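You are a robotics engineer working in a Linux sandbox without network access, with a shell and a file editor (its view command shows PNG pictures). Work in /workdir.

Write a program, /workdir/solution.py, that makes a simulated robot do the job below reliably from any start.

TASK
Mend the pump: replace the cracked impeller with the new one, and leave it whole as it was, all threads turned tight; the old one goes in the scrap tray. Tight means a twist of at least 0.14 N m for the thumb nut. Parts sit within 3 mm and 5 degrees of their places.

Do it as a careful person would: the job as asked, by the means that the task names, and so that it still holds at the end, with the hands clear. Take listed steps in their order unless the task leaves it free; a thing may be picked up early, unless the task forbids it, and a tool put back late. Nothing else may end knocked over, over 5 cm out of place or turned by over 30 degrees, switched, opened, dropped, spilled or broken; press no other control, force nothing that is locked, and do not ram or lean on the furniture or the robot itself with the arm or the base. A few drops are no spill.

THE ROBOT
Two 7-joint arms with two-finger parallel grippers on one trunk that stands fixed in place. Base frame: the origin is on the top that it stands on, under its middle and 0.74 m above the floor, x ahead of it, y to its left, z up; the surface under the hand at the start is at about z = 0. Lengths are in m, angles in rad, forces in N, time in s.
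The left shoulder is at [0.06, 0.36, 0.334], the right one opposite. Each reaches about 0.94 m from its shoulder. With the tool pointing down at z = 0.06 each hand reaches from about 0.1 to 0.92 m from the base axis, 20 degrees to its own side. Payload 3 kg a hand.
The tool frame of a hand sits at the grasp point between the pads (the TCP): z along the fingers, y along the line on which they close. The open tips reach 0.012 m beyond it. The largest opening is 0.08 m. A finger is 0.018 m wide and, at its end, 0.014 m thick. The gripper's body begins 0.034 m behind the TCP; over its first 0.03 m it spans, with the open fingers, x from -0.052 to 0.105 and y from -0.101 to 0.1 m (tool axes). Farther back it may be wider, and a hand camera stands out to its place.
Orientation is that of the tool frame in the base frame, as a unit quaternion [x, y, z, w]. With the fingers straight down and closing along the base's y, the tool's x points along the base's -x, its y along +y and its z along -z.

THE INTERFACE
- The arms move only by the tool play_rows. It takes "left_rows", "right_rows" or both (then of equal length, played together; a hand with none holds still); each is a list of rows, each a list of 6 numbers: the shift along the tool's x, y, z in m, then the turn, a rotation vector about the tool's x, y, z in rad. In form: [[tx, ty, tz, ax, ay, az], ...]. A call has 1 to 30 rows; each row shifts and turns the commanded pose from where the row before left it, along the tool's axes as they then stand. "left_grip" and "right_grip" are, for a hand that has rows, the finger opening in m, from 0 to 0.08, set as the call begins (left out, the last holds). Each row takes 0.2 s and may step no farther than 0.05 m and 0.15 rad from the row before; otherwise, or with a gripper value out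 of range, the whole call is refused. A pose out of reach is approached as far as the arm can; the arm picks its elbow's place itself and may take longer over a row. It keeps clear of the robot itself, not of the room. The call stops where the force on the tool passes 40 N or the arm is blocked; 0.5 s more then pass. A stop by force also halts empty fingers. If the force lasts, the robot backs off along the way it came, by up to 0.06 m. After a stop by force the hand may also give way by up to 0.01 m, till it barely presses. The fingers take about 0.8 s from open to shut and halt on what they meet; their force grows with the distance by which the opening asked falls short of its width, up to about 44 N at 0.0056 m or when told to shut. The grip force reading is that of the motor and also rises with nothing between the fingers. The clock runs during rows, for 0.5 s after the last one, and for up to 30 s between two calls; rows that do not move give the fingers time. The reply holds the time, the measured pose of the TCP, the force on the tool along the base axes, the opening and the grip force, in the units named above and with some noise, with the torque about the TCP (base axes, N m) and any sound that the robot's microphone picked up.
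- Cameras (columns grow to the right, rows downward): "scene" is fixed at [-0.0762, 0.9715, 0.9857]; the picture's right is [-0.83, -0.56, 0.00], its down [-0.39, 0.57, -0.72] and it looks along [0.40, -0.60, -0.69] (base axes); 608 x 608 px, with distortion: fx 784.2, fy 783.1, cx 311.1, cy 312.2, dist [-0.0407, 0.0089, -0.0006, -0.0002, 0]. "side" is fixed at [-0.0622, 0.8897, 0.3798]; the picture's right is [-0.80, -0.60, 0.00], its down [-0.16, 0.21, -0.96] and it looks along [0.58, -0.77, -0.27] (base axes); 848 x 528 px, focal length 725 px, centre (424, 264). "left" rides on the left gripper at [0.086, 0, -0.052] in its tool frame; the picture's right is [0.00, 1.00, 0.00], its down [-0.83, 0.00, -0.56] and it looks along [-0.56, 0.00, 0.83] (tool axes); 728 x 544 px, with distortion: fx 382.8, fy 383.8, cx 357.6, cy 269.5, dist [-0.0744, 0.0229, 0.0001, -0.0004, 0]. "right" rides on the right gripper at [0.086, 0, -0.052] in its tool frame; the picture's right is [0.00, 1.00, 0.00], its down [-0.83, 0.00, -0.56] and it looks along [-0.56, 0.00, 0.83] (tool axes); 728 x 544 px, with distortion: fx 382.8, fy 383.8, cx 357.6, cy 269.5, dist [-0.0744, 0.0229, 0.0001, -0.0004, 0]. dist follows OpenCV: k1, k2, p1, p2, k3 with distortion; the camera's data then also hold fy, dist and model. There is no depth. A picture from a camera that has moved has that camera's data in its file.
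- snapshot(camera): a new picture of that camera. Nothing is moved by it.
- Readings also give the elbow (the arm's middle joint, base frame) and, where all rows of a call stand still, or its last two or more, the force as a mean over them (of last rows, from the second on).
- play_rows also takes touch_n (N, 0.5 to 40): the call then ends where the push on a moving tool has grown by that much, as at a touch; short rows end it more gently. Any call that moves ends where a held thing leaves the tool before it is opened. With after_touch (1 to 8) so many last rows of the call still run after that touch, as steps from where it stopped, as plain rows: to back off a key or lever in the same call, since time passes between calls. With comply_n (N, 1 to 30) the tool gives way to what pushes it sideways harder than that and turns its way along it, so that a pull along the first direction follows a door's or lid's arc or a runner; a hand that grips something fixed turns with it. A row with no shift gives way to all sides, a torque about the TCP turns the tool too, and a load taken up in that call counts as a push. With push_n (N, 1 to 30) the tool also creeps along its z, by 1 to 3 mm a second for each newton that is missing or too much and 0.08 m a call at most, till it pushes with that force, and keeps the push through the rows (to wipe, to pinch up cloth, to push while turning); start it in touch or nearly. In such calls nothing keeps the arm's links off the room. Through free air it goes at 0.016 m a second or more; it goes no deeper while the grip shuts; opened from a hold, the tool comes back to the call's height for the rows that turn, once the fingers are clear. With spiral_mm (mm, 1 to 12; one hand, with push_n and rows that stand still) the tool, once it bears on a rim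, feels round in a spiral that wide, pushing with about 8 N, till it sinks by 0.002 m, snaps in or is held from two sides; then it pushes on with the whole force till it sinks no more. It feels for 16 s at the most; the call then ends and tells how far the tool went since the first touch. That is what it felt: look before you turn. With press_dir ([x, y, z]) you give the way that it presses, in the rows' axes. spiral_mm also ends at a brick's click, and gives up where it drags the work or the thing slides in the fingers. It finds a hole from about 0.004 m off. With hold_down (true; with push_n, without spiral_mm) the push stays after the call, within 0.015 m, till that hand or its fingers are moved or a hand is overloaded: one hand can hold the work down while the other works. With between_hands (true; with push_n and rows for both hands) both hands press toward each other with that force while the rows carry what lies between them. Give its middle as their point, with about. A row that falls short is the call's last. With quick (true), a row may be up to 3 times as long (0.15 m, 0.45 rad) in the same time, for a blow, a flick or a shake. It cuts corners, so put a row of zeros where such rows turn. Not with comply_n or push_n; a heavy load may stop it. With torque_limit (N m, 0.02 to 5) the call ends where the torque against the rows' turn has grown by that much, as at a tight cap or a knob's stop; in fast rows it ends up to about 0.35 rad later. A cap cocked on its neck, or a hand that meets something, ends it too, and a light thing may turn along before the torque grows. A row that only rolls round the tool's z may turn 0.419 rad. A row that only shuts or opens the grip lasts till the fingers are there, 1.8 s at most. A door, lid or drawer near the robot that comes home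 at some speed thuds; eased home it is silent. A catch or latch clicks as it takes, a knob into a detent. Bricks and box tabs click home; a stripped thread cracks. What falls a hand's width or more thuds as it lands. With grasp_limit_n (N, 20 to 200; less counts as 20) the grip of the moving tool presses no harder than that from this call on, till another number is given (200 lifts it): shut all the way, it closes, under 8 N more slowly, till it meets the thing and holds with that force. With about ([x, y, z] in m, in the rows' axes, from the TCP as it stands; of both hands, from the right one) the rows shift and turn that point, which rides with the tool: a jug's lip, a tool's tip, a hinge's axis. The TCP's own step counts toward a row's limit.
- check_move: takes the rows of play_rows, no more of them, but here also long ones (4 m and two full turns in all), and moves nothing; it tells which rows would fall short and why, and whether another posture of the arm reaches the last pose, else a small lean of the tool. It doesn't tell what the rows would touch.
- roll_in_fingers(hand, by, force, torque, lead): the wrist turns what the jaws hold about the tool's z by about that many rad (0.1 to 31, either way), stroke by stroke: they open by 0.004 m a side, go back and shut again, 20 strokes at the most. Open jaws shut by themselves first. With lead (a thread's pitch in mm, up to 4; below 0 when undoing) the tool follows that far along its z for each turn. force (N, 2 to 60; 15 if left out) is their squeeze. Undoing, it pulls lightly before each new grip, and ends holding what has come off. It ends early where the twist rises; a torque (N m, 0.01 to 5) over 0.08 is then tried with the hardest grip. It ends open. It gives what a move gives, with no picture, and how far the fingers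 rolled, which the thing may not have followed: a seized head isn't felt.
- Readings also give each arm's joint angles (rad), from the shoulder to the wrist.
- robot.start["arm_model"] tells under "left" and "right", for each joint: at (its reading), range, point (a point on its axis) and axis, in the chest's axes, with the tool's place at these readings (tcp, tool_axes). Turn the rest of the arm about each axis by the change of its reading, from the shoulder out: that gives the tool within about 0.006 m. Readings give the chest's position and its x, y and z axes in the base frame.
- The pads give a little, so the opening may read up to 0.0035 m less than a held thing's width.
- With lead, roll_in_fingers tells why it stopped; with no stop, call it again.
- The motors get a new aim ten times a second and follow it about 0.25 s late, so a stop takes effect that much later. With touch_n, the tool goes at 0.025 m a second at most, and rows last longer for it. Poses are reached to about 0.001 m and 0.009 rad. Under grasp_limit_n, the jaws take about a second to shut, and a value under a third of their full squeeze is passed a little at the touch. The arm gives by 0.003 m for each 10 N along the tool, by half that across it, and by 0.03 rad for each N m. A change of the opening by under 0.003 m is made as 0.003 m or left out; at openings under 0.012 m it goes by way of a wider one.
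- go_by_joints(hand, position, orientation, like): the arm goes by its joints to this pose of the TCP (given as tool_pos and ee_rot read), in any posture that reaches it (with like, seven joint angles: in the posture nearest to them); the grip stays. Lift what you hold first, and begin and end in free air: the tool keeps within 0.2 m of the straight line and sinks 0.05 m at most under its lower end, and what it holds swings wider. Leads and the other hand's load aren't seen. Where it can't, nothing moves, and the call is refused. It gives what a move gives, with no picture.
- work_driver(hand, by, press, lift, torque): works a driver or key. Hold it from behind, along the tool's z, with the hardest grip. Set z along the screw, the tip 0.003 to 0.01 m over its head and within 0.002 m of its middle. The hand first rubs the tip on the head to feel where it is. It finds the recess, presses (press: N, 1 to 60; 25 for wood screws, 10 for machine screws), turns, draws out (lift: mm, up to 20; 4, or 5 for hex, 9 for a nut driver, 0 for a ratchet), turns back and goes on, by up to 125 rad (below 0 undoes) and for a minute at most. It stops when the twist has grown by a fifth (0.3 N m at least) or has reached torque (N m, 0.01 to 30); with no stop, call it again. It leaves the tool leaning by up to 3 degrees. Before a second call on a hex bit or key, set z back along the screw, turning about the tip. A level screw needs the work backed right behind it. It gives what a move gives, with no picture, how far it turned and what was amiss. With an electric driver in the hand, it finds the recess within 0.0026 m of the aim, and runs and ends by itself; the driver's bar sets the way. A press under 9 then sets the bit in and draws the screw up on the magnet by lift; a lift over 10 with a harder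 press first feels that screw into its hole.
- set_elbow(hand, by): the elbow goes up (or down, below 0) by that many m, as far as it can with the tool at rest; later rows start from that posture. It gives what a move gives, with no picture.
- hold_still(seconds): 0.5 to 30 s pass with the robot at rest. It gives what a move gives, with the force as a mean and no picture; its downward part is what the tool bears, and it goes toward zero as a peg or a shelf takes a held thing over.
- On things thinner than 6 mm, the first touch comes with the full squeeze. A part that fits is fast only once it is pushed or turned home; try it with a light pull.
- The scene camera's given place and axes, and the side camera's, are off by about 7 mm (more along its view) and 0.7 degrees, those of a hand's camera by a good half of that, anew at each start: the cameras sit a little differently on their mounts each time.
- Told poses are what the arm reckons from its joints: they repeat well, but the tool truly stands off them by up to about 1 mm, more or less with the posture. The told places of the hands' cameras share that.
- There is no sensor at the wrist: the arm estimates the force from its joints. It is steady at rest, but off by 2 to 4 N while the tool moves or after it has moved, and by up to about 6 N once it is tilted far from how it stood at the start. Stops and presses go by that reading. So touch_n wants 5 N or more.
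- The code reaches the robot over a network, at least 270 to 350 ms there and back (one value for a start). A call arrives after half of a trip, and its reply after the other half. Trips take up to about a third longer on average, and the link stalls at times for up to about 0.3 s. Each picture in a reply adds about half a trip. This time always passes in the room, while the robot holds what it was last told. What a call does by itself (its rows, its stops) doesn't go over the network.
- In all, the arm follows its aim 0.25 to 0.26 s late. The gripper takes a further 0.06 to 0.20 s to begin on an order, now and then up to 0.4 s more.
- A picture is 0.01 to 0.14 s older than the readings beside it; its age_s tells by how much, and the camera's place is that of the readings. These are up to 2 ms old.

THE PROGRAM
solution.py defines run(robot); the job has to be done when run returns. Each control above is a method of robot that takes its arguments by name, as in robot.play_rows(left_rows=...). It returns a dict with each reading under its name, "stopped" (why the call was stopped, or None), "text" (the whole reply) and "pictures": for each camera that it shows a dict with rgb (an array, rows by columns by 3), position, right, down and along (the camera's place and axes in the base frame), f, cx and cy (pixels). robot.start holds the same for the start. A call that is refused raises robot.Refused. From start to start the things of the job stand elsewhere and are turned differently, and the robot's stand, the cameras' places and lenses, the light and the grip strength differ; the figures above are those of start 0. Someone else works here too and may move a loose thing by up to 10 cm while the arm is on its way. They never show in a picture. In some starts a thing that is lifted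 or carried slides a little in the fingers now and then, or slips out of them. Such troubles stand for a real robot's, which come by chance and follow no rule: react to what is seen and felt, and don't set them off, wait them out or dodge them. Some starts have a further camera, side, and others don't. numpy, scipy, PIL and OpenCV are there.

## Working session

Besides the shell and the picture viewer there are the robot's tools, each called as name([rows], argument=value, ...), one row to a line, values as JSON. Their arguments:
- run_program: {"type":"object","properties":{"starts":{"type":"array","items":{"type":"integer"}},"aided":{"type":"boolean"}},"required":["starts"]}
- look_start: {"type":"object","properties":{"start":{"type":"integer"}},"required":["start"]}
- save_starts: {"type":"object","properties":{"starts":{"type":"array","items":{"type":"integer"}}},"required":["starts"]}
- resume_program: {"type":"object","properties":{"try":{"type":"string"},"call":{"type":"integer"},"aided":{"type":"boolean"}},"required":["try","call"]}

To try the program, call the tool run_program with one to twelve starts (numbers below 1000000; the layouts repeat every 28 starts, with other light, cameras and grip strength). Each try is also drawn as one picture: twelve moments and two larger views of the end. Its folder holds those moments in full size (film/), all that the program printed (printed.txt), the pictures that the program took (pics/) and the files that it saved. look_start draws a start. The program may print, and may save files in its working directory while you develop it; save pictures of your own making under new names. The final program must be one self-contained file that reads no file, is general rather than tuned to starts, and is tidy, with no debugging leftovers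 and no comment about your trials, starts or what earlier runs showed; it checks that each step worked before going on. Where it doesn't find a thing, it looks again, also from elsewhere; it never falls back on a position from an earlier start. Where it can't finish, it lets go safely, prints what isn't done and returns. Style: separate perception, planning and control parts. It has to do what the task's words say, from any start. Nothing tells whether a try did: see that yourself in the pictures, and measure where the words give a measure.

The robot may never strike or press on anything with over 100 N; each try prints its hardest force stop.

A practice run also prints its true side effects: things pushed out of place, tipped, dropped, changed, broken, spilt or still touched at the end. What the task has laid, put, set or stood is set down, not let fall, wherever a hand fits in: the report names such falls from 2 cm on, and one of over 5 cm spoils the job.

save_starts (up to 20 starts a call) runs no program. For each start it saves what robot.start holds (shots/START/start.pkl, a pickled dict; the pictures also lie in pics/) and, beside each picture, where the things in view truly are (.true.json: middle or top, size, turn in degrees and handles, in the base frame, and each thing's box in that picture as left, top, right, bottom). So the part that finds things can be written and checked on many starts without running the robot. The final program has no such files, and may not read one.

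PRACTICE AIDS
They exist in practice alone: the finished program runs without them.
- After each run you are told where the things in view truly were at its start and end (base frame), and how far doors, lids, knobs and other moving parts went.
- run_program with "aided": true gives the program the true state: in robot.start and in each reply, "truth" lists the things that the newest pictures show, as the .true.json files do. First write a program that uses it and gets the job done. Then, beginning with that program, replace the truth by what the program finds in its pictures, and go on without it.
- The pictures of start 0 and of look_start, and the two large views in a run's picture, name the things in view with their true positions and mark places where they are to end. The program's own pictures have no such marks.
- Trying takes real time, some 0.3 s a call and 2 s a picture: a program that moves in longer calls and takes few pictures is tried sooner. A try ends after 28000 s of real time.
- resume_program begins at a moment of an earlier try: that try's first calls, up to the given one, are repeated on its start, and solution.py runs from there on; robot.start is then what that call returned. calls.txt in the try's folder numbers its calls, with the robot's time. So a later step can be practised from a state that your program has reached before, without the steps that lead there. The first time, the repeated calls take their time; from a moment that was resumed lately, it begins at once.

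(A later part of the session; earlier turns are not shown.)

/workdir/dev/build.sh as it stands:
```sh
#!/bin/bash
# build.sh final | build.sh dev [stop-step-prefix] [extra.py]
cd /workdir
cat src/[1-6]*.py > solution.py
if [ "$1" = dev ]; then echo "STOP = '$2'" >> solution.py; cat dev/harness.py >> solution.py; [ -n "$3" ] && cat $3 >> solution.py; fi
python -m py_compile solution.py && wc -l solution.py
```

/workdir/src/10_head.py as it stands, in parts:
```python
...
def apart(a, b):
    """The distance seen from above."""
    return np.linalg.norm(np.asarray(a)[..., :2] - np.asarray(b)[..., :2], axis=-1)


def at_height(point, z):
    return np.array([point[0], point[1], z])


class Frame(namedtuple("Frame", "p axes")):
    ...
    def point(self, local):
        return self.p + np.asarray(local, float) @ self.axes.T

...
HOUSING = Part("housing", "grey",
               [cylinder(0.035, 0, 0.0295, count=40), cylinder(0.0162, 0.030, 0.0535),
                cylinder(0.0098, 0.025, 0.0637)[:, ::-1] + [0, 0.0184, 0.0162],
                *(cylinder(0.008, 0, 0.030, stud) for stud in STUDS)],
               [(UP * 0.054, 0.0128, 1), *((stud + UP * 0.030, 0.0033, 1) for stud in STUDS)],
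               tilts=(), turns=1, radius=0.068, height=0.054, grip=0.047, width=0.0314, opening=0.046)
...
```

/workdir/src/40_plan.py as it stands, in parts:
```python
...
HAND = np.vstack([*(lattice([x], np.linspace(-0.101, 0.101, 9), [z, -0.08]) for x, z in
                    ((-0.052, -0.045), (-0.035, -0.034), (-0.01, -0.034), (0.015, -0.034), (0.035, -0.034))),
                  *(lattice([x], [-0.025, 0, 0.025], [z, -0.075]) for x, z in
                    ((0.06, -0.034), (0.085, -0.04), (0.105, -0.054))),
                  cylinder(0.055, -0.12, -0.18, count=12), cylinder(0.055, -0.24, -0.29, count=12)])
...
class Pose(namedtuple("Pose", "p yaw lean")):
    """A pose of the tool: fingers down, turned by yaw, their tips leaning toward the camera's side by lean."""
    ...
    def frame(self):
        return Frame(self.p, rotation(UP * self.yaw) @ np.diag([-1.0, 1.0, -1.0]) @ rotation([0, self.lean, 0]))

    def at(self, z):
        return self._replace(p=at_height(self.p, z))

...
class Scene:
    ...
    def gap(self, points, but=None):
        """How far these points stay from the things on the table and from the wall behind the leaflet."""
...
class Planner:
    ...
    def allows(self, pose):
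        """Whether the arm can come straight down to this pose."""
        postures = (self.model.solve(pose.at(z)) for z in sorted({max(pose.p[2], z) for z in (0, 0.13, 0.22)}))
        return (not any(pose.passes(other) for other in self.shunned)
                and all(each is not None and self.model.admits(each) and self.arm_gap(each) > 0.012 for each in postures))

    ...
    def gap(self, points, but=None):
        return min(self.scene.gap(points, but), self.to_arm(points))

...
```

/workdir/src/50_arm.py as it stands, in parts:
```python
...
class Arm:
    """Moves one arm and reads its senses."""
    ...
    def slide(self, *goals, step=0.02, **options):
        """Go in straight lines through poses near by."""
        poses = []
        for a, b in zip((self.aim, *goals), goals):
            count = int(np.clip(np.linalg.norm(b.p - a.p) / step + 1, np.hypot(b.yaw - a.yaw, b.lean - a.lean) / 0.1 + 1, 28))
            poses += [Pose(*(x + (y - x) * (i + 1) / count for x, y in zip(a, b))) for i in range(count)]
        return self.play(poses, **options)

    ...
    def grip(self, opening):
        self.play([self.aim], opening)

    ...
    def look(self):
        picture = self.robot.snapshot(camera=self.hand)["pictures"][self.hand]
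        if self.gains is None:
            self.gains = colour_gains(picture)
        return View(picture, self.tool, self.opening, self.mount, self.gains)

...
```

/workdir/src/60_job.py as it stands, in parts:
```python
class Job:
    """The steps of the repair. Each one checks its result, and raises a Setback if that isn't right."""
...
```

```bash
cd /workdir; cat /tmp/f1.txt | cut -c1-200; for r in 38 28; do grep -n SETBACK runs/029_start$r/note.txt; done; cat dev/lg.py; cat dev/slips.py
```

```text
 0/0 hR cR nL0.15 hL 20s
 1/0 via2 hL cL nL hL via2 via2 via2 18s
 2/0 via2 hR cR nL0.45 nL via2 hR 63s
 3/0 hR cL nL hR 26s
 4/0 via2 hR via2 cL nL0.35 nL via2 hR 58s
 5/0 via2 hL cL nR hR via2 via2 58s
 6/0 via2 hL cL nL via2 hR via2 via2 33s
 7/0 via2 hL cL0.15 nL hL via2 via2 via2 25s
 8/0 hR cR nL0.15 hR via2 via2 28s
 9/0 via2 hL cL nL via2 hR via2 via2 30s
10/0 via2 hL cL nR hR via2 via2 via2 via2 21s
11/0 via2 hR cR nL0.70 nL via2 hR via2 via2 via2 via2 42s
12/0 via2 hR via2 cL nR0.35 [fit the new impeller: there is no free way for the hand] nL hL via2 via2 41s
13/0 via2 hL cL nL hL via2 via2 via2 18s
14/0 hR cR nL0.45 via2 nR hR via2 via2 via2 via2 54s
15/0 via2 hR via2 cL nR hL 27s
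16/0 via2 hL cL nL hL via2 via2 via2 via2 via2 28s
17/0 via2 hL cL nR via2 nL hL via2 28s
18/0 via2 hL cL nL0.15 hL via2 17s
19/0 via2 hL via2 cR nL hL via2 via2 via2 23s
20/0 hR cR nL hR via2 via2 31s
21/0 via2 hR cR nL hL via2 via2 32s
22/0 via2 hR cR nR hL via2 via2 via2 27s
23/0 via2 hR via2 cL nR hR via2 via2 25s
24/0 via2 hL cL nR via2 nL0.15 hL via2 21s
25/0 hL cL nL hR 27s
26/0 via2 hR via2 cL0.15 via2 nR0.25 nR hR via2 via2 29s
27/0 via2 hR via2 cL nR hL via2 25s
39:SETBACK call 261 stopped in row 1 (right hand): the force on the tool passed its limit at 40 N (the readings are from after the stop); the commanded pose is now the measured one
55:SETBACK call 437 stopped in row 7 (right hand): the force on the tool passed its limit at 40 N (the readings are from after the stop); the commanded pose is now the measured one
import pickle,sys,numpy as np
np.set_printoptions(precision=4,suppress=True,linewidth=250)
def show(run,a,b,name=None,only=None):
    for e in pickle.load(open(f'/workdir/runs/{run}/log.pkl','rb')):
        if not a<=e['n']<=b: continue
        r=e['r']; st='>'.join(e['stack'][-2:])
        if only and only not in '>'.join(e['stack']): continue
        if e['name']=='snapshot': o='look '+st
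        else:
            h=e['hand']; p=np.array(r[h+'_tool_pos'])
            o='%s %s %s e%s y%.2f l%.2f F%s Mz%.2f op%.4f'%(h[0],'J' if e['name']=='go_by_joints' else e['stack'][-1] if e['stack'][-1]!='slide' else e['stack'][-2],p,np.round((p-e['cmd'])*1e3,1),e['goal'][1],e['goal'][2],np.array(r[h+'_contact_force']),r[h+'_moment'][2],r[h+'_opening'])
            if r['stopped']: o+=' STOP' if 'asked' in r['stopped'] else ' STOP '+r['stopped'][:90]
            x=[l for l in r['text'].split('\n') if not l.startswith(('head pan','left_','right_','chest','time_s','truth','left joints','right joints','stopped'))]
            if x: o+=' '+'|'.join(x)[:100]
        if name:
            t=[t for t in r.get('truth',[]) if name in t['name'] and 'centre' in t]
            if t and e['name']!='snapshot': t=sorted(t,key=lambda t:np.linalg.norm(np.array(t['centre'])-p))[:1]
            o+=''.join(' T%s %d %d'%(t['centre'],t['yaw'],t['tilt']) for t in t)
        print(e['n'],o)
if __name__=='__main__': show(sys.argv[1],int(sys.argv[2]),int(sys.argv[3]),*sys.argv[4:])
import pickle,glob,numpy as np,sys
np.set_printoptions(precision=3,suppress=True,linewidth=250)
for f in sorted(glob.glob('/workdir/runs/%s*/log.pkl'%sys.argv[1])):
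    L=pickle.load(open(f,'rb'))
    for i,e in enumerate(L):
        if e['r'].get('stopped') and 'left the tool' in e['r']['stopped']:
            h=e['hand']; prev=[x for x in L[:i] if x.get('item') and x.get('hand')==h][-1]; name=prev['item'].replace('housing','pump housing')
            j=i
            while j>0 and (L[j-1].get('item') or L[j-1]['name']=='snapshot'): j-=1
            p=np.array(e['r'][h+'_tool_pos']); t0=L[j-1]['r']['time_s']
            later=[t for x in L[i:i+9] if x['name']=='snapshot' for t in x['r'].get('truth',[]) if t['name']==name and 'centre' in t]
            jig=[t for x in L[:i] for t in x['r'].get('truth',[]) if t['name']=='pump jig'][-1:]
            t=min(later,key=lambda t:np.linalg.norm(np.array(t['centre'][:2])-p[:2])) if later else None
            print(f[14:-8],e['n'],name,e['stack'][-3:],'dt %.1f'%(e['r']['time_s']-t0),'from',np.array(L[j-1]['r'][h+'_tool_pos']),'at',p,'r_pump %.3f'%np.linalg.norm(p[:2]-jig[0]['centre'][:2]) if jig else '','->',t and (t['centre'],t['tilt']))
```

```bash
cd /workdir; python dev/lg.py 029_start38 250 272 "new imp" | cut -c1-260; echo; python dev/lg.py 029_start28 425 446 "nut" | cut -c1-260
```

```text
250 look locate>views_around T[0.352, 0.34, 0.015] -107 0
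251 l J [0.4068 0.3367 0.1117] e[-0.2  0.5 -0.6] y-0.07 l0.45 F[ 0.2 -1.9 -0.4] Mz0.17 op0.0258 T[0.352, 0.34, 0.015] -107 0
252 look locate>views_around T[0.352, 0.34, 0.015] -107 0
253 l J [0.2203 0.6899 0.4201] e[0.2 0.  0.1] y1.12 l0.00 F[-1.   0.2 -1.4] Mz0.07 op0.0258 T[0.352, 0.34, 0.015] -107 0
254 r grip [ 0.4501 -0.3498  0.6603] e[0.  0.3 0.3] y0.03 l0.00 F[ 0.1 -1.3 -0.6] Mz-0.07 op0.0260 T[0.352, 0.34, 0.015] -107 0
255 r J [0.3519 0.3398 0.3394] e[-0.3  0.   0.2] y1.18 l0.00 F[-0.3 -1.3 -0.8] Mz0.05 op0.0260 T[0.352, 0.34, 0.015] -107 0
256 r lower [0.3522 0.3397 0.0704] e[-0.  -0.1  1.2] y1.18 l0.00 F[-0.9 -0.9  1.2] Mz0.17 op0.0260 T[0.352, 0.34, 0.015] -107 0
257 look fetch>pick_up T[0.352, 0.34, 0.015] -107 0
258 r pick_up [0.3512 0.339  0.0703] e[-0.4 -0.2  1.1] y1.18 l0.00 F[-1.  -1.   1.2] Mz0.09 op0.0260 T[0.352, 0.34, 0.015] -107 0
259 r lower [0.3518 0.3391 0.0303] e[ 0.2 -0.1  1.1] y1.18 l0.00 F[-0.8 -0.9  0.1] Mz0.12 op0.0260 T[0.352, 0.34, 0.015] -107 0
260 r grip [0.3518 0.339  0.0303] e[ 0.2 -0.2  1.1] y1.18 l0.00 F[-0.7 -0.8  0.3] Mz0.11 op0.0122 T[0.352, 0.339, 0.015] -107 1
261 r rise [0.3516 0.3395 0.0315] e[0. 0. 0.] y1.18 l0.00 F[ 0.1 -2.1  2. ] Mz0.02 op0.0124 STOP stopped in row 1 (right hand): the force on the tool passed its limit at 40 N (the reading stops so far: 1, the hardest at 40 N T[0.352, 0.34, 0.015] -109 2
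262 r recover [0.3516 0.3395 0.0771] e[0.  0.  0.6] y1.17 l-0.00 F[-0.4 -1.   0.8] Mz-0.23 op0.0124 stops so far: 1, the hardest at 40 N T[0.351, 0.34, 0.06] -109 2
263 r J [0.2368 0.1324 0.0658] e[-0.4 -0.2 -0.5] y4.76 l-0.00 F[-1.  -1.1  0.4] Mz-0.06 op0.0124 stops so far: 1, the hardest at 40 N T[0.237, 0.132, 0.049] 97 2
264 look park>set_down T[0.237, 0.133, 0.05] 97 2
265 r lower [0.2377 0.1327 0.0276] e[0.5 0.1 0. ] y4.76 l-0.00 F[ 0.2 -0.8  1.3] Mz0.04 op0.0124 STOP stops so far: 1, the hardest at 40 N T[0.238, 0.132, 0.011] 97 2
266 r grip [0.2376 0.1327 0.0276] e[0.4 0.1 0. ] y4.76 l-0.00 F[ 0.  -1.   0.6] Mz0.04 op0.0265 stops so far: 1, the hardest at 40 N T[0.238, 0.132, 0.011] 97 0
267 r rise [0.2376 0.1321 0.0627] e[ 0.4 -0.5  0.1] y4.76 l-0.00 F[ 0.  -1.5 -0.1] Mz-0.17 op0.0265 stops so far: 1, the hardest at 40 N T[0.238, 0.132, 0.011] 97 0
268 look park>set_down T[0.238, 0.132, 0.011] 97 0
269 r grip [0.2371 0.1322 0.0625] e[-0.1 -0.4 -0.1] y4.76 l-0.00 F[ 0.  -1.6  0. ] Mz-0.17 op0.0265 stops so far: 1, the hardest at 40 N T[0.238, 0.132, 0.011] 97 0
270 r J [0.2374 0.1319 0.0655] e[-0.4 -0.1  0.3] y4.76 l0.00 F[ 0.  -1.3 -0.2] Mz-0.11 op0.0265 stops so far: 1, the hardest at 40 N T[0.238, 0.132, 0.011] 97 0
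271 look fetch>pick_up T[0.238, 0.132, 0.011] 97 0
272 r pick_up [0.2374 0.1319 0.0653] e[-0.2  0.1  0.1] y4.76 l0.00 F[ 0.1 -1.3 -0.2] Mz-0.11 op0.0265 stops so far: 1, the hardest at 40 N T[0.238, 0.132, 0.011] 97 0

425 look fetch>pick_up T[0.316, 0.096, 0.091] -31 0 T[0.295, 0.173, 0.091] -39 0 T[0.194, 0.016, 0.007] -63 0
426 r pick_up [0.1929 0.0157 0.0548] e[ 0.2 -0.2 -0.2] y0.84 l0.00 F[-1.2  0.4  1. ] Mz-0.16 op0.0282 T[0.194, 0.016, 0.007] -63 0
427 r lower [0.193  0.0161 0.015 ] e[ 0.3  0.2 -0. ] y0.84 l0.00 F[-0.3  0.4  1.1] Mz-0.14 op0.0282 T[0.194, 0.016, 0.007] -63 0
428 r grip [0.193  0.0158 0.0147] e[ 0.3 -0.1 -0.3] y0.84 l0.00 F[-0.4  0.4  0.8] Mz-0.17 op0.0180 T[0.193, 0.016, 0.007] -63 0
429 r rise [0.1925 0.0157 0.0444] e[-0.2 -0.2 -0.6] y0.84 l0.00 F[-0.5  0.7  0.3] Mz-0.27 op0.0180 T[0.193, 0.016, 0.037] -63 0
430 r travel [0.193  0.0156 0.1201] e[ 0.3 -0.3  0.1] y0.84 l0.00 F[ 0.1 -0.1  0.4] Mz-0.33 op0.0180 T[0.193, 0.016, 0.112] -63 0
431 r J [0.2384 0.1174 0.1351] e[-0.4  0.1  0.1] y0.26 l0.00 F[-0.8  0.   0.1] Mz-0.26 op0.0180 T[0.239, 0.117, 0.127] -96 0
432 look bring>hover T[0.316, 0.096, 0.091] -31 0 T[0.295, 0.173, 0.091] -39 0 T[0.239, 0.117, 0.127] -96 0
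433 r stroke [0.239  0.1188 0.1352] e[0.2 0.2 0.2] y1.12 l0.00 F[-1.  -0.2  0.7] Mz-0.31 op0.0180 T[0.239, 0.119, 0.127] -47 0
434 r bear_on [0.2391 0.1188 0.1351] e[0.3 0.2 0.1] y1.12 l0.00 F[-1.2  0.2  0.8] Mz-0.26 op0.0180 T[0.239, 0.119, 0.127] -46 0
435 r lower [0.2385 0.1186 0.1107] e[-0.3  0.  -0.3] y1.12 l0.00 F[0.5 0.1 0.1] Mz-0.20 op0.0180 T[0.239, 0.119, 0.103] -46 0
436 r lower [0.2387 0.1192 0.1079] e[-0.1  0.6  0. ] y1.12 l0.00 F[0.  0.3 1.6] Mz-0.27 op0.0180 STOP T[0.239, 0.119, 0.1] -46 0
437 r stroke [0.2384 0.118  0.1065] e[0. 0. 0.] y-0.58 l0.00 F[0.  2.2 0.5] Mz-0.22 op0.0184 STOP stopped in row 7 (right hand): the force on the tool passed its limit at 40 N (the reading stops so far: 1, the hardest at 40 N T[0.239, 0.117, 0.098] -124 1
438 r recover [0.2383 0.1175 0.1516] e[-0.1 -0.5  0.1] y-0.26 l0.01 F[-0.1 -0.8 -0.2] Mz-0.34 op0.0184 stops so far: 1, the hardest at 40 N T[0.239, 0.117, 0.144] -124 1
439 r J [0.1934 0.0164 0.0993] e[ 0.1  0.5 -0.4] y0.84 l-0.00 F[0.3 0.3 0.6] Mz-0.35 op0.0184 stops so far: 1, the hardest at 40 N T[0.193, 0.016, 0.092] -62 1
440 r lower [0.1932 0.0156 0.0548] e[-0.1 -0.3  0.1] y0.84 l-0.00 F[ 0.3 -0.2 -0.1] Mz-0.26 op0.0184 stops so far: 1, the hardest at 40 N T[0.193, 0.015, 0.047] -61 1
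441 look park>set_down T[0.315, 0.097, 0.091] -32 0 T[0.295, 0.174, 0.091] -40 0 T[0.193, 0.016, 0.047] -61 1
442 r lower [0.1932 0.0164 0.0149] e[-0.1  0.5  0. ] y0.84 l-0.00 F[0.7 0.2 0.5] Mz-0.13 op0.0184 STOP stops so far: 1, the hardest at 40 N T[0.193, 0.016, 0.007] -61 0
443 r grip [0.1933 0.0164 0.0148] e[ 0.   0.5 -0.1] y0.84 l-0.00 F[0.6 0.2 0.5] Mz-0.12 op0.0282 stops so far: 1, the hardest at 40 N T[0.193, 0.016, 0.007] -61 0
444 r rise [0.1929 0.0162 0.0504] e[-0.4  0.3  0.5] y0.84 l-0.00 F[ 0.1  0.4 -0.4] Mz-0.18 op0.0282 stops so far: 1, the hardest at 40 N T[0.193, 0.016, 0.007] -61 0
445 look park>set_down T[0.315, 0.097, 0.091] -32 0 T[0.295, 0.174, 0.091] -40 0 T[0.193, 0.016, 0.007] -61 0
446 r grip [0.193  0.0162 0.0502] e[-0.3  0.3  0.3] y0.84 l-0.00 F[ 0.2  0.3 -0.2] Mz-0.19 op0.0282 stops so far: 1, the hardest at 40 N T[0.193, 0.016, 0.007] -61 0
```

```bash
cd /workdir; python dev/slips.py 0; ls runs/026_start35 | grep -v '^v0' ; cat dev/e3.py | head -60
```

```text
022_start17 224 pump housing ['set_down', 'lower', 'slide'] dt 18.5 from [ 0.177 -0.141  0.101] at [ 0.312 -0.112  0.072] r_pump 0.138 -> ([0.328, -0.12, 0.027], 0)
022_start19 142 thumb nut ['park', 'set_down', 'travel'] dt 9.1 from [ 0.276 -0.058  0.109] at [ 0.315 -0.167  0.148] r_pump 0.103 -> ([0.311, -0.165, 0.007], 0)
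025_start32 293 new impeller ['come_down', 'lower', 'slide'] dt 19.6 from [ 0.283 -0.049  0.025] at [ 0.285 -0.049  0.096] r_pump 0.127 -> ([0.286, -0.05, 0.011], 0)
025_start37 80 thumb nut ['park', 'set_down', 'travel'] dt 8.6 from [ 0.301 -0.052  0.109] at [0.384 0.025 0.145] r_pump 0.144 -> ([0.384, 0.024, 0.007], 0)
025_start42 144 thumb nut ['come_down', 'lower', 'slide'] dt 9.4 from [0.186 0.147 0.109] at [ 0.282 -0.02   0.055] r_pump 0.147 -> ([0.283, -0.02, 0.007], 0)
025_start46 228 pump housing ['park', 'set_down', 'travel'] dt 18.5 from [ 0.168 -0.096  0.101] at [ 0.304 -0.071  0.086] r_pump 0.140 -> ([0.338, -0.075, 0.027], 0)
025_start46 466 thumb nut ['hover', 'travel', 'slide'] dt 3.5 from [0.195 0.049 0.015] at [0.195 0.049 0.092] r_pump 0.148 -> ([0.192, 0.043, 0.007], 0)
026_start35 143 thumb nut ['come_down', 'lower', 'slide'] dt 11.0 from [ 0.213 -0.037  0.11 ] at [ 0.353 -0.077  0.081] r_pump 0.148 -> ([0.342, -0.077, 0.01], 90)
026_start51 284 pump housing ['bring', 'hover', 'travel'] dt 5.5 from [0.173 0.084 0.047] at [0.173 0.084 0.167] r_pump 0.152 -> ([0.196, 0.085, 0.03], 8)
026_start70 144 thumb nut ['park', 'set_down', 'travel'] dt 6.4 from [0.185 0.147 0.11 ] at [ 0.21  -0.029  0.146] r_pump 0.139 -> ([0.21, -0.03, 0.007], 0)
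026_start70 208 thumb nut ['come_down', 'lower', 'slide'] dt 7.1 from [0.194 0.068 0.109] at [ 0.279 -0.025  0.107] r_pump 0.149 -> ([0.245, -0.044, 0.007], 180)
calls.txt
film
film.png
log.pkl
note.txt
pics
printed.txt
solution.py
def experiment(P, job):
    job.survey()
    arm = job.main_arm(); job.rest(next(a for a in job.arms if a is not arm))
    pl = arm.planner
    points, bare = job.scene.table
    ok = [p for p, b in zip(points, bare) if b > .05]
    for lean in (.6, .75, .9, 1.05, 1.2, -.4, -.5, -.6):
        found = None
        for p in sorted(ok, key=lambda p: abs(apart(p, pl.model.shoulder) - .45))[::3]:
            found = next(pl.usable([Pose(at_height(p, .03), y, lean) for y in pl.any_yaw(p)[::2]], job.scene.nuts[0], .015), None)
            if found: break
        if not found: print(lean, 'none'); continue
        arm.grip(.028); arm.travel(found.at(.06))
        try:
            hit = arm.lower(0.034, 6, .001) or arm.lower(0.008, 6, .001)
        except Setback as e: hit = str(e)[-150:-90]
        print(lean, found.p.round(3), round(found.yaw - pl.model.heading(found.p), 2), hit, 'z %.4f' % arm.tool.p[2], 'tips %.4f' % (.012*np.cos(lean)+.009*abs(np.sin(lean))), 'model %.4f' % -(Pose(np.zeros(3),0,lean).frame.point(HAND)[:,2].min()))
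        arm.rise(.04)
```

```bash
cd /workdir; cat > dev/drop.py <<'E'
# deliberate drops, to practise the recovery
RNG = None
def rng(arm):
    global RNG
    if RNG is None: RNG = np.random.default_rng(int(abs(sum(arm.robot.start['left_joint angles']) * 1e3)) + SEED)
    return RNG
SEED, DONE = 0, {}
CHANCE = {'thumb nut': .45, 'new impeller': .8, 'cracked impeller': .6, 'housing': .25}
def sabotage(arm, where):
    r, item = rng(arm), arm.item
    key = (id(item))
    if DONE.get(key) or r.random() > CHANCE[item.part.name]: return
    for _ in range(30):
        lean = r.choice([-1, 1]) * (r.uniform(0, .15) if item.part is HOUSING else r.uniform(.6, 1.0))
        pose = Pose(at_height(arm.aim.p + r.uniform(-.02, .02, 3), r.uniform(.09, .15)), arm.aim.yaw, lean)
        if arm.planner.allows(pose) and arm.planner.gap(pose.frame.point(HAND)) > .02: break
    else: return
    DONE[key] = True
    arm.slide(arm.aim.at(.15)); arm.slide(pose.at(.15)); arm.slide(pose)
    arm.item = None; arm.grip(.06); arm.item = item
    P = arm.robot; arm.look()
    t = [t for t in P.reply.get('truth', []) if item.part.name in t['name'] and 'centre' in t]
    t = sorted(t, key=lambda t: apart(t['centre'], pose.p))[:1]
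    print('DROP', P.n, item.part.name, where, pose.p.round(3), 'lean %.2f' % lean, [(x['centre'], x['tilt']) for x in t])
    arm.grip(0.0)
_pick, _travel = Job.pick_up, Arm.travel
def pick_up(self, item, suits):
    arm = _pick(self, item, suits); sabotage(arm, 'pick'); return arm
def travel(self, goal):
    _travel(self, goal)
    if self.item and traceback.extract_stack()[-2].name == 'set_down': sabotage(self, 'set')
Job.pick_up, Arm.travel = pick_up, travel
E
dev/build.sh dev "" dev/drop.py
```

```text
1690 solution.py
```

run_program(starts=[0,3,8,9,15,22,26,29], aided=true)

```text
start 0: the program ran to its end; ended at 1469 s after 630 calls; force stops 0; side effects: none; picture: runs/030_start0/film.png
truly, at the start (base frame, m): pump jig middle [0.284, 0.13, 0.047], turned -134.0 degrees; pump housing middle [0.285, 0.118, 0.081], turned -134.0 degrees; new impeller middle [0.351, 0.391, 0.015], turned -109.0 degrees; thumb nut middle [0.317, 0.098, 0.091], turned -134.0 degrees; thumb nut middle [0.295, 0.175, 0.091], turned -134.0 degrees; thumb nut middle [0.24, 0.118, 0.091], turned -134.0 degrees; scrap top [0.343, -0.191, 0.004], turned -61.0 degrees; pump leaflet middle [0.565, 0.075, 0.133], turned -90.0 degrees; spares tray middle [0.349, 0.355, 0.01], turned -109.0 degrees; yellow t-shirt middle [0.325, 0.614, 0.035], its own corners (two of the hem, then the upper outer ends) [[0.33, 0.694, 0.002], [0.348, 0.618, 0.001], [0.227, 0.597, 0.001], [0.398, 0.674, 0.003]], the middle of its top edge [0.272, 0.522, 0.002], 17% lying open; scrap tray middle [0.343, -0.191, 0.01], turned -61.0 degrees
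truly, at the end (base frame, m): pump jig middle [0.282, 0.126, 0.047], turned -136.0 degrees; pump housing middle [0.283, 0.114, 0.081], turned -136.0 degrees; new impeller middle [0.282, 0.126, 0.068], turned -16.0 degrees; thumb nut middle [0.314, 0.093, 0.091], turned -121.0 degrees; thumb nut middle [0.295, 0.17, 0.091], turned -116.0 degrees; thumb nut middle [0.237, 0.115, 0.091], turned -68.0 degrees; cracked impeller middle [0.342, -0.192, 0.015], turned -170.0 degrees; scrap top [0.343, -0.191, 0.004], turned -61.0 degrees; yellow t-shirt middle [0.325, 0.614, 0.035], its own corners (two of the hem, then the upper outer ends) [[0.33, 0.694, 0.002], [0.348, 0.618, 0.001], [0.227, 0.597, 0.001], [0.398, 0.674, 0.003]], the middle of its top edge [0.272, 0.522, 0.002], 17% lying open
DROP 266 new impeller pick [0.336 0.385 0.135] lean 0.82 [([0.332, 0.361, 0.015], 0)]
fit the new impeller: the new impeller slipped out of the fingers
screw on thumb nut 1: a move was refused: it found no way there; nothing moved
DROP 399 thumb nut pick [0.213 0.004 0.125] lean 0.66 [([0.174, -0.037, 0.007], 180)]
screw on thumb nut 2: the thumb nut slipped out of the fingers
The pump is mended.

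start 3: the program ran to its end; ended at 1505 s after 629 calls; force stops 0; side effects: none; picture: runs/030_start3/film.png
truly, at the start (base frame, m): pump jig middle [0.4, 0.104, 0.047], turned -94.0 degrees; pump housing middle [0.409, 0.096, 0.081], turned -94.0 degrees; new impeller middle [0.376, 0.397, 0.015], turned -110.0 degrees; thumb nut middle [0.446, 0.101, 0.091], turned -94.0 degrees; thumb nut middle [0.38, 0.146, 0.091], turned -94.0 degrees; thumb nut middle [0.375, 0.066, 0.091], turned -94.0 degrees; scrap top [0.379, -0.183, 0.004], turned -98.0 degrees; pump leaflet middle [0.616, 0.089, 0.133], turned -93.0 degrees; spares tray middle [0.373, 0.361, 0.01], turned -110.0 degrees; scrap tray middle [0.379, -0.183, 0.01], turned -98.0 degrees; yellow t-shirt middle [0.375, 0.614, 0.035], its own corners (two of the hem, then the upper outer ends) [[0.38, 0.694, 0.002], [0.398, 0.618, 0.001], [0.277, 0.597, 0.001], [0.448, 0.674, 0.003]], the middle of its top edge [0.322, 0.522, 0.002], 17% lying open
truly, at the end (base frame, m): pump jig middle [0.399, 0.103, 0.047], turned -95.0 degrees; pump housing middle [0.408, 0.093, 0.081], turned -96.0 degrees; new impeller middle [0.399, 0.103, 0.068], turned 137.0 degrees; thumb nut middle [0.445, 0.098, 0.091], turned -54.0 degrees; thumb nut middle [0.38, 0.144, 0.091], turned 119.0 degrees; thumb nut middle [0.373, 0.065, 0.091], turned 35.0 degrees; cracked impeller middle [0.38, -0.178, 0.015], turned -93.0 degrees; scrap top [0.38, -0.184, 0.004], turned -98.0 degrees; yellow t-shirt middle [0.375, 0.614, 0.035], its own corners (two of the hem, then the upper outer ends) [[0.38, 0.694, 0.002], [0.398, 0.618, 0.001], [0.277, 0.597, 0.001], [0.448, 0.674, 0.003]], the middle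 of its top edge [0.322, 0.522, 0.002], 17% lying open
DROP 150 thumb nut set [0.312 0.011 0.147] lean 0.93 [([0.356, -0.027, 0.007], 0)]
take off thumb nut 2: the thumb nut slipped out of the fingers
DROP 221 thumb nut set [0.307 0.204 0.145] lean 0.72 [([0.255, 0.219, 0.007], 180)]
take off thumb nut 3: the thumb nut slipped out of the fingers
screw on thumb nut 3: a move was refused: it found no way there; nothing moved
screw on thumb nut 3: a move was refused: it found no way there; nothing moved
The pump is mended.

start 8: the program ran to its end; ended at 844 s after 362 calls; force stops 0; side effects: none; picture: runs/030_start8/film.png
truly, at the start (base frame, m): pump jig middle [0.299, 0.069, 0.047], turned -110.0 degrees; pump housing middle [0.306, 0.058, 0.081], turned -110.0 degrees; new impeller middle [0.365, 0.37, 0.015], turned -77.0 degrees; thumb nut middle [0.343, 0.053, 0.091], turned -110.0 degrees; thumb nut middle [0.291, 0.114, 0.091], turned -110.0 degrees; thumb nut middle [0.264, 0.039, 0.091], turned -110.0 degrees; cracked impeller middle [0.299, 0.069, 0.068], turned -110.0 degrees; scrap top [0.362, -0.21, 0.004], turned -58.0 degrees; yellow t-shirt middle [0.375, 0.564, 0.035], its own corners (two of the hem, then the upper outer ends) [[0.38, 0.644, 0.002], [0.398, 0.568, 0.001], [0.277, 0.547, 0.001], [0.448, 0.624, 0.003]], the middle of its top edge [0.322, 0.472, 0.002], 17% lying open; spares tray middle [0.383, 0.338, 0.01], turned -77.0 degrees; pump leaflet middle [0.599, 0.071, 0.133], turned -91.0 degrees; scrap tray middle [0.362, -0.21, 0.01], turned -58.0 degrees
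truly, at the end (base frame, m): pump jig middle [0.3, 0.067, 0.047], turned -110.0 degrees; pump housing middle [0.147, 0.091, 0.027], turned 177.0 degrees; new impeller middle [0.361, 0.277, 0.016], turned 74.0 degrees; thumb nut middle [0.395, -0.02, 0.007], turned -101.0 degrees; thumb nut middle [0.225, -0.049, 0.007], turned -107.0 degrees; thumb nut middle [0.224, 0.191, 0.007], turned -158.0 degrees; cracked impeller middle [0.37, -0.19, 0.015], turned 67.0 degrees; scrap top [0.362, -0.211, 0.004], turned -58.0 degrees; yellow t-shirt middle [0.375, 0.564, 0.035], its own corners (two of the hem, then the upper outer ends) [[0.38, 0.644, 0.002], [0.398, 0.568, 0.001], [0.277, 0.547, 0.001], [0.448, 0.624, 0.003]], the middle of its top edge [0.322, 0.472, 0.002], 17% lying open
DROP 247 cracked impeller set [ 0.374 -0.201  0.103] lean 0.81 [([0.363, -0.237, 0.015], 180)]
put the cracked impeller in the scrap tray: the cracked impeller slipped out of the fingers
put the cracked impeller in the scrap tray: the cracked impeller has been moved
fit the new impeller: the new impeller has been moved
DROP 310 new impeller pick [0.403 0.321 0.091] lean 0.70 [([0.361, 0.277, 0.016], 144)]
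fit the new impeller: the new impeller slipped out of the fingers
fit the new impeller: no hand can get at the new impeller
fit the new impeller: no hand can get at the new impeller
fit the new impeller: no hand can get at the new impeller
fit the new impeller: no hand can get at the new impeller
fit the new impeller: no hand can get at the new impeller
fit the new impeller: no hand can get at the new impeller
fit the new impeller: no hand can get at the new impeller
fit the new impeller: no hand can get at the new impeller
Not done: fit the new impeller; put the housing back; screw on thumb nut 1; screw on thumb nut 2; screw on thumb nut 3; tighten thumb nut 1; tighten thumb nut 2; tighten thumb nut 3; check the pump; draw the hands clear

start 9: the program ran to its end; ended at 753 s after 318 calls; force stops 0; side effects: dp cracked was dropped, not set down; picture: runs/030_start9/film.png
truly, at the start (base frame, m): pump jig middle [0.256, -0.041, 0.047], turned -104.0 degrees; pump housing middle [0.264, -0.051, 0.081], turned -104.0 degrees; new impeller middle [0.423, 0.304, 0.015], turned -86.0 degrees; thumb nut middle [0.301, -0.053, 0.091], turned -104.0 degrees; thumb nut middle [0.244, 0.003, 0.091], turned -104.0 degrees; thumb nut middle [0.224, -0.074, 0.091], turned -104.0 degrees; scrap top [0.388, -0.297, 0.004], turned -86.0 degrees; scrap tray middle [0.388, -0.297, 0.01], turned -86.0 degrees; pump leaflet middle [0.588, -0.046, 0.133], turned -90.0 degrees; spares tray middle [0.435, 0.27, 0.01], turned -86.0 degrees
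truly, at the end (base frame, m): pump jig middle [0.257, -0.042, 0.047], turned -103.0 degrees; pump housing middle [0.411, -0.083, 0.027], turned 128.0 degrees; new impeller middle [0.423, 0.304, 0.015], turned -86.0 degrees; thumb nut middle [0.185, -0.168, 0.007], turned -9.0 degrees; thumb nut middle [0.253, -0.19, 0.007], turned -43.0 degrees; thumb nut middle [0.341, -0.028, 0.01], turned -106.0 degrees; cracked impeller middle [0.417, -0.33, 0.016], turned 66.0 degrees; scrap top [0.388, -0.297, 0.004], turned -86.0 degrees; yellow t-shirt middle [0.375, 0.514, 0.035], its own corners (two of the hem, then the upper outer ends) [[0.38, 0.594, 0.002], [0.398, 0.518, 0.001], [0.277, 0.497, 0.001], [0.448, 0.574, 0.003]], the middle of its top edge [0.322, 0.422, 0.002], 17% lying open
DROP 213 thumb nut set [0.359 0.035 0.14 ] lean 0.71 [([0.341, -0.027, 0.01], 90)]
take off thumb nut 3: the thumb nut slipped out of the fingers
DROP 235 housing set [ 0.395 -0.083  0.142] lean 0.06 [([0.411, -0.083, 0.027], 0)]
take off the housing: the housing slipped out of the fingers
DROP 260 cracked impeller set [ 0.389 -0.283  0.145] lean -0.80 [([0.417, -0.33, 0.016], 139)]
put the cracked impeller in the scrap tray: the cracked impeller slipped out of the fingers
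put the cracked impeller in the scrap tray: no hand can get at the cracked impeller
put the cracked impeller in the scrap tray: no hand can get at the cracked impeller
put the cracked impeller in the scrap tray: no hand can get at the cracked impeller
put the cracked impeller in the scrap tray: no hand can get at the cracked impeller
put the cracked impeller in the scrap tray: no hand can get at the cracked impeller
put the cracked impeller in the scrap tray: no hand can get at the cracked impeller
put the cracked impeller in the scrap tray: no hand can get at the cracked impeller
put the cracked impeller in the scrap tray: no hand can get at the cracked impeller
put the cracked impeller in the scrap tray: no hand can get at the cracked impeller
Not done: put the cracked impeller in the scrap tray; fit the new impeller; put the housing back; screw on thumb nut 1; screw on thumb nut 2; screw on thumb nut 3; tighten thumb nut 1; tighten thumb nut 2; tighten thumb nut 3; check the pump; draw the hands clear

start 15: the program ran to its end; ended at 1149 s after 413 calls; force stops 0; side effects: none; picture: runs/030_start15/film.png
truly, at the start (base frame, m): pump jig middle [0.213, 0.069, 0.047], turned -60.0 degrees; pump housing middle [0.225, 0.067, 0.081], turned -60.0 degrees; new impeller middle [0.345, 0.325, 0.015], turned -99.0 degrees; thumb nut middle [0.252, 0.092, 0.091], turned -60.0 degrees; thumb nut middle [0.173, 0.092, 0.091], turned -60.0 degrees; thumb nut middle [0.212, 0.023, 0.091], turned -60.0 degrees; cracked impeller middle [0.213, 0.069, 0.068], turned -60.0 degrees; scrap top [0.321, -0.224, 0.004], turned -58.0 degrees; pump leaflet middle [0.549, 0.063, 0.133], turned -89.0 degrees; spares tray middle [0.35, 0.289, 0.01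], turned -99.0 degrees; yellow t-shirt middle [0.325, 0.564, 0.035], its own corners (two of the hem, then the upper outer ends) [[0.329, 0.644, 0.002], [0.348, 0.569, 0.001], [0.226, 0.547, 0.001], [0.398, 0.624, 0.003]], the middle of its top edge [0.272, 0.472, 0.002], 17% lying open; scrap tray middle [0.321, -0.224, 0.01], turned -58.0 degrees
truly, at the end (base frame, m): pump jig middle [0.212, 0.069, 0.047], turned -60.0 degrees; pump housing middle [0.36, 0.109, 0.027], turned 38.0 degrees; new impeller middle [0.385, 0.255, 0.021], turned -122.0 degrees; thumb nut middle [0.258, -0.057, 0.007], turned 53.0 degrees; thumb nut middle [0.32, -0.035, 0.007], turned -28.0 degrees; thumb nut middle [0.3, -0.084, 0.007], turned -2.0 degrees; cracked impeller middle [0.318, -0.222, 0.015], turned -139.0 degrees; scrap top [0.321, -0.224, 0.004], turned -58.0 degrees; yellow t-shirt middle [0.325, 0.564, 0.035], its own corners (two of the hem, then the upper outer ends) [[0.329, 0.644, 0.002], [0.348, 0.569, 0.001], [0.226, 0.547, 0.001], [0.398, 0.624, 0.003]], the middle of its top edge [0.272, 0.472, 0.002], 17% lying open
DROP 86 thumb nut set [ 0.259 -0.066  0.098] lean -0.68 [([0.258, -0.057, 0.007], 0)]
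take off thumb nut 1: the thumb nut slipped out of the fingers
DROP 256 cracked impeller set [ 0.311 -0.206  0.136] lean -0.92 [([0.236, -0.356, 0.017], 90)]
put the cracked impeller in the scrap tray: the cracked impeller slipped out of the fingers
put the cracked impeller in the scrap tray: out of reach
put the cracked impeller in the scrap tray: a move was refused: it found no way there; nothing moved
put the cracked impeller in the scrap tray: a move was refused: it found no way there; nothing moved
DROP 339 new impeller pick [0.352 0.343 0.128] lean -0.74 [([0.384, 0.253, 0.021], 90)]
fit the new impeller: the new impeller slipped out of the fingers
fit the new impeller: no hand can get at the new impeller
fit the new impeller: no hand can get at the new impeller
fit the new impeller: something is in the hand's way
fit the new impeller: no hand can get at the new impeller
fit the new impeller: no hand can get at the new impeller
fit the new impeller: there is no room for the new impeller
fit the new impeller: there is no room for the new impeller
fit the new impeller: there is no room for the new impeller
fit the new impeller: there is no room for the new impeller
put the parts down: there is no room for the new impeller
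put the parts down: there is no room for the new impeller
put the parts down: there is no room for the new impeller
Not done: fit the new impeller; put the housing back; screw on thumb nut 1; screw on thumb nut 2; screw on thumb nut 3; tighten thumb nut 1; tighten thumb nut 2; tighten thumb nut 3; check the pump; draw the hands clear

start 22: the program ran to its end; ended at 901 s after 368 calls; force stops 0; side effects: none; picture: runs/030_start22/film.png
truly, at the start (base frame, m): pump jig middle [0.223, 0.05, 0.047], turned -48.0 degrees; pump housing middle [0.235, 0.05, 0.081], turned -48.0 degrees; new impeller middle [0.331, 0.315, 0.015], turned -111.0 degrees; thumb nut middle [0.257, 0.081, 0.091], turned -48.0 degrees; thumb nut middle [0.179, 0.064, 0.091], turned -48.0 degrees; thumb nut middle [0.233, 0.005, 0.091], turned -48.0 degrees; scrap top [0.346, -0.198, 0.004], turned -97.0 degrees; pump leaflet middle [0.566, 0.036, 0.133], turned -94.0 degrees; yellow t-shirt middle [0.325, 0.564, 0.035], its own corners (two of the hem, then the upper outer ends) [[0.33, 0.644, 0.002], [0.348, 0.568, 0.001], [0.227, 0.547, 0.001], [0.398, 0.624, 0.003]], the middle of its top edge [0.272, 0.472, 0.002], 17% lying open; scrap tray middle [0.346, -0.198, 0.01], turned -97.0 degrees; spares tray middle [0.328, 0.279, 0.01], turned -111.0 degrees
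truly, at the end (base frame, m): pump jig middle [0.221, 0.049, 0.047], turned -47.0 degrees; pump housing middle [0.363, 0.106, 0.027], turned 77.0 degrees; new impeller middle [0.377, 0.441, 0.011], turned -113.0 degrees; thumb nut middle [0.357, -0.139, 0.014], turned 117.0 degrees; thumb nut middle [0.267, 0.176, 0.007], turned 68.0 degrees; thumb nut middle [0.216, 0.195, 0.007], turned -57.0 degrees; cracked impeller middle [0.349, -0.199, 0.015], turned -98.0 degrees; scrap top [0.346, -0.198, 0.004], turned -97.0 degrees; yellow t-shirt middle [0.325, 0.564, 0.035], its own corners (two of the hem, then the upper outer ends) [[0.33, 0.644, 0.002], [0.348, 0.568, 0.001], [0.227, 0.547, 0.001], [0.398, 0.624, 0.003]], the middle of its top edge [0.272, 0.472, 0.002], 17% lying open
DROP 85 thumb nut set [ 0.288 -0.092  0.11 ] lean 0.61 [([0.357, -0.139, 0.014], 90)]
take off thumb nut 1: the thumb nut slipped out of the fingers
DROP 236 housing set [0.375 0.102 0.148] lean -0.10 [([0.363, 0.106, 0.027], 0)]
take off the housing: the housing slipped out of the fingers
DROP 261 cracked impeller set [ 0.334 -0.2    0.119] lean 0.78 [([0.309, -0.23, 0.015], 0)]
put the cracked impeller in the scrap tray: the cracked impeller slipped out of the fingers
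DROP 304 new impeller pick [0.327 0.319 0.13 ] lean -0.84 [([0.377, 0.441, 0.011], 0)]
fit the new impeller: the new impeller slipped out of the fingers
fit the new impeller: no hand can get at the new impeller
fit the new impeller: no hand can get at the new impeller
fit the new impeller: no hand can get at the new impeller
fit the new impeller: no hand can get at the new impeller
fit the new impeller: no hand can get at the new impeller
fit the new impeller: no hand can get at the new impeller
fit the new impeller: no hand can get at the new impeller
fit the new impeller: no hand can get at the new impeller
fit the new impeller: no hand can get at the new impeller
Not done: fit the new impeller; put the housing back; screw on thumb nut 1; screw on thumb nut 2; screw on thumb nut 3; tighten thumb nut 1; tighten thumb nut 2; tighten thumb nut 3; check the pump; draw the hands clear

start 26: the program ran to its end; ended at 2044 s after 711 calls; force stops 0; side effects: none; picture: runs/030_start26/film.png
truly, at the start (base frame, m): pump jig middle [0.176, 0.085, 0.047], turned -110.0 degrees; pump housing middle [0.182, 0.075, 0.081], turned -110.0 degrees; new impeller middle [0.315, 0.37, 0.015], turned -100.0 degrees; thumb nut middle [0.219, 0.069, 0.091], turned -110.0 degrees; thumb nut middle [0.168, 0.131, 0.091], turned -110.0 degrees; thumb nut middle [0.14, 0.056, 0.091], turned -110.0 degrees; cracked impeller middle [0.176, 0.085, 0.068], turned -110.0 degrees; scrap top [0.249, -0.227, 0.004], turned -75.0 degrees; pump leaflet middle [0.508, -0.029, 0.133], turned -85.0 degrees; yellow t-shirt middle [0.275, 0.564, 0.035], its own corners (two of the hem, then the upper outer ends) [[0.279, 0.644, 0.002], [0.298, 0.569, 0.001], [0.176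, 0.547, 0.001], [0.348, 0.624, 0.003]], the middle of its top edge [0.222, 0.472, 0.002], 17% lying open; spares tray middle [0.319, 0.334, 0.01], turned -100.0 degrees
truly, at the end (base frame, m): pump jig middle [0.177, 0.086, 0.047], turned -111.0 degrees; pump housing middle [0.183, 0.076, 0.081], turned -111.0 degrees; new impeller middle [0.177, 0.086, 0.068], turned -43.0 degrees; thumb nut middle [0.199, -0.064, 0.01], turned -62.0 degrees; thumb nut middle [0.24, 0.202, 0.007], turned 45.0 degrees; thumb nut middle [0.271, 0.096, 0.007], turned -15.0 degrees; cracked impeller middle [0.249, -0.232, 0.015], turned -49.0 degrees; scrap top [0.249, -0.227, 0.004], turned -75.0 degrees; yellow t-shirt middle [0.275, 0.564, 0.035], its own corners (two of the hem, then the upper outer ends) [[0.279, 0.644, 0.002], [0.298, 0.569, 0.001], [0.176, 0.547, 0.001], [0.348, 0.624, 0.003]], the middle of its top edge [0.222, 0.472, 0.002], 17% lying open
DROP 151 thumb nut set [0.253 0.215 0.124] lean -0.76 [([0.24, 0.202, 0.007], 0)]
take off thumb nut 2: the thumb nut slipped out of the fingers
DROP 225 thumb nut set [0.298 0.167 0.091] lean 0.64 [([0.312, 0.121, 0.007], 0)]
take off thumb nut 3: the thumb nut slipped out of the fingers
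DROP 254 housing set [0.305 0.029 0.146] lean -0.12 [([0.287, 0.048, 0.03], 8)]
take off the housing: the housing slipped out of the fingers
take off the housing: the housing has been moved
fit the new impeller: the new impeller has been moved
DROP 350 new impeller pick [0.323 0.312 0.114] lean 0.65 [([0.314, 0.312, 0.015], 0)]
fit the new impeller: the new impeller slipped out of the fingers
DROP 415 thumb nut pick [0.316 0.12  0.149] lean 0.87 [([0.271, 0.096, 0.007], 0)]
screw on thumb nut 1: the thumb nut slipped out of the fingers
screw on thumb nut 1: the thumb nut has been moved
screw on thumb nut 1: the thumb nut has been moved
screw on thumb nut 1: the thumb nut has been moved
screw on thumb nut 1: the thumb nut has been moved
screw on thumb nut 1: the thumb nut has been moved
screw on thumb nut 1: the thumb nut has been moved
screw on thumb nut 1: the thumb nut has been moved
screw on thumb nut 1: the thumb nut has been moved
screw on thumb nut 1: there is no free way for the hand
Not done: screw on thumb nut 1; screw on thumb nut 2; screw on thumb nut 3; tighten thumb nut 1; tighten thumb nut 2; tighten thumb nut 3; check the pump; draw the hands clear

start 29: the program ran to its end; ended at 1700 s after 729 calls; force stops 0; side effects: none; picture: runs/030_start29/film.png
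truly, at the start (base frame, m): pump jig middle [0.264, -0.053, 0.047], turned -58.0 degrees; pump housing middle [0.277, -0.055, 0.081], turned -58.0 degrees; new impeller middle [0.395, 0.238, 0.015], turned -122.0 degrees; thumb nut middle [0.303, -0.028, 0.091], turned -58.0 degrees; thumb nut middle [0.224, -0.032, 0.091], turned -58.0 degrees; thumb nut middle [0.266, -0.099, 0.091], turned -58.0 degrees; cracked impeller middle [0.264, -0.053, 0.068], turned -58.0 degrees; scrap top [0.388, -0.322, 0.004], turned -106.0 degrees; pump leaflet middle [0.621, -0.106, 0.133], turned -87.0 degrees; scrap tray middle [0.388, -0.322, 0.01], turned -106.0 degrees; spares tray middle [0.386, 0.203, 0.01], turned -122.0 degrees; yellow t-shirt middle [0.375, 0.464, 0.035], its own corners (two of the hem, then the upper outer ends) [[0.38, 0.544, 0.002], [0.398, 0.468, 0.001], [0.277, 0.447, 0.001], [0.448, 0.524, 0.003]], the middle of its top edge [0.322, 0.372, 0.002], 17% lying open
truly, at the end (base frame, m): pump jig middle [0.262, -0.052, 0.047], turned -57.0 degrees; pump housing middle [0.274, -0.054, 0.081], turned -57.0 degrees; new impeller middle [0.262, -0.052, 0.068], turned 139.0 degrees; thumb nut middle [0.3, -0.028, 0.091], turned -177.0 degrees; thumb nut middle [0.221, -0.031, 0.091], turned -175.0 degrees; thumb nut middle [0.264, -0.098, 0.091], turned 142.0 degrees; cracked impeller middle [0.389, -0.321, 0.015], turned -28.0 degrees; scrap top [0.388, -0.322, 0.004], turned -106.0 degrees
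DROP 85 thumb nut set [0.36  0.044 0.117] lean 0.67 [([0.381, 0.064, 0.01], 90)]
take off thumb nut 1: the thumb nut slipped out of the fingers
DROP 254 cracked impeller set [ 0.408 -0.318  0.146] lean -0.67 [([0.415, -0.334, 0.015], 0)]
put the cracked impeller in the scrap tray: the cracked impeller slipped out of the fingers
DROP 293 new impeller pick [0.404 0.235 0.148] lean 0.66 [([0.386, 0.186, 0.015], 0)]
fit the new impeller: the new impeller slipped out of the fingers
screw on thumb nut 2: the thumb nut has been moved
screw on thumb nut 3: the thumb nut has shifted in the fingers
DROP 525 thumb nut pick [0.345 0.074 0.119] lean -0.83 [([0.342, 0.069, 0.01], 49)]
screw on thumb nut 3: the thumb nut slipped out of the fingers
screw on thumb nut 3: the thumb nut has been moved
screw on thumb nut 3: the thumb nut has been moved
screw on thumb nut 3: no hand can get at the thumb nut
screw on thumb nut 3: the thumb nut has slid off its place
The pump is mended.
```

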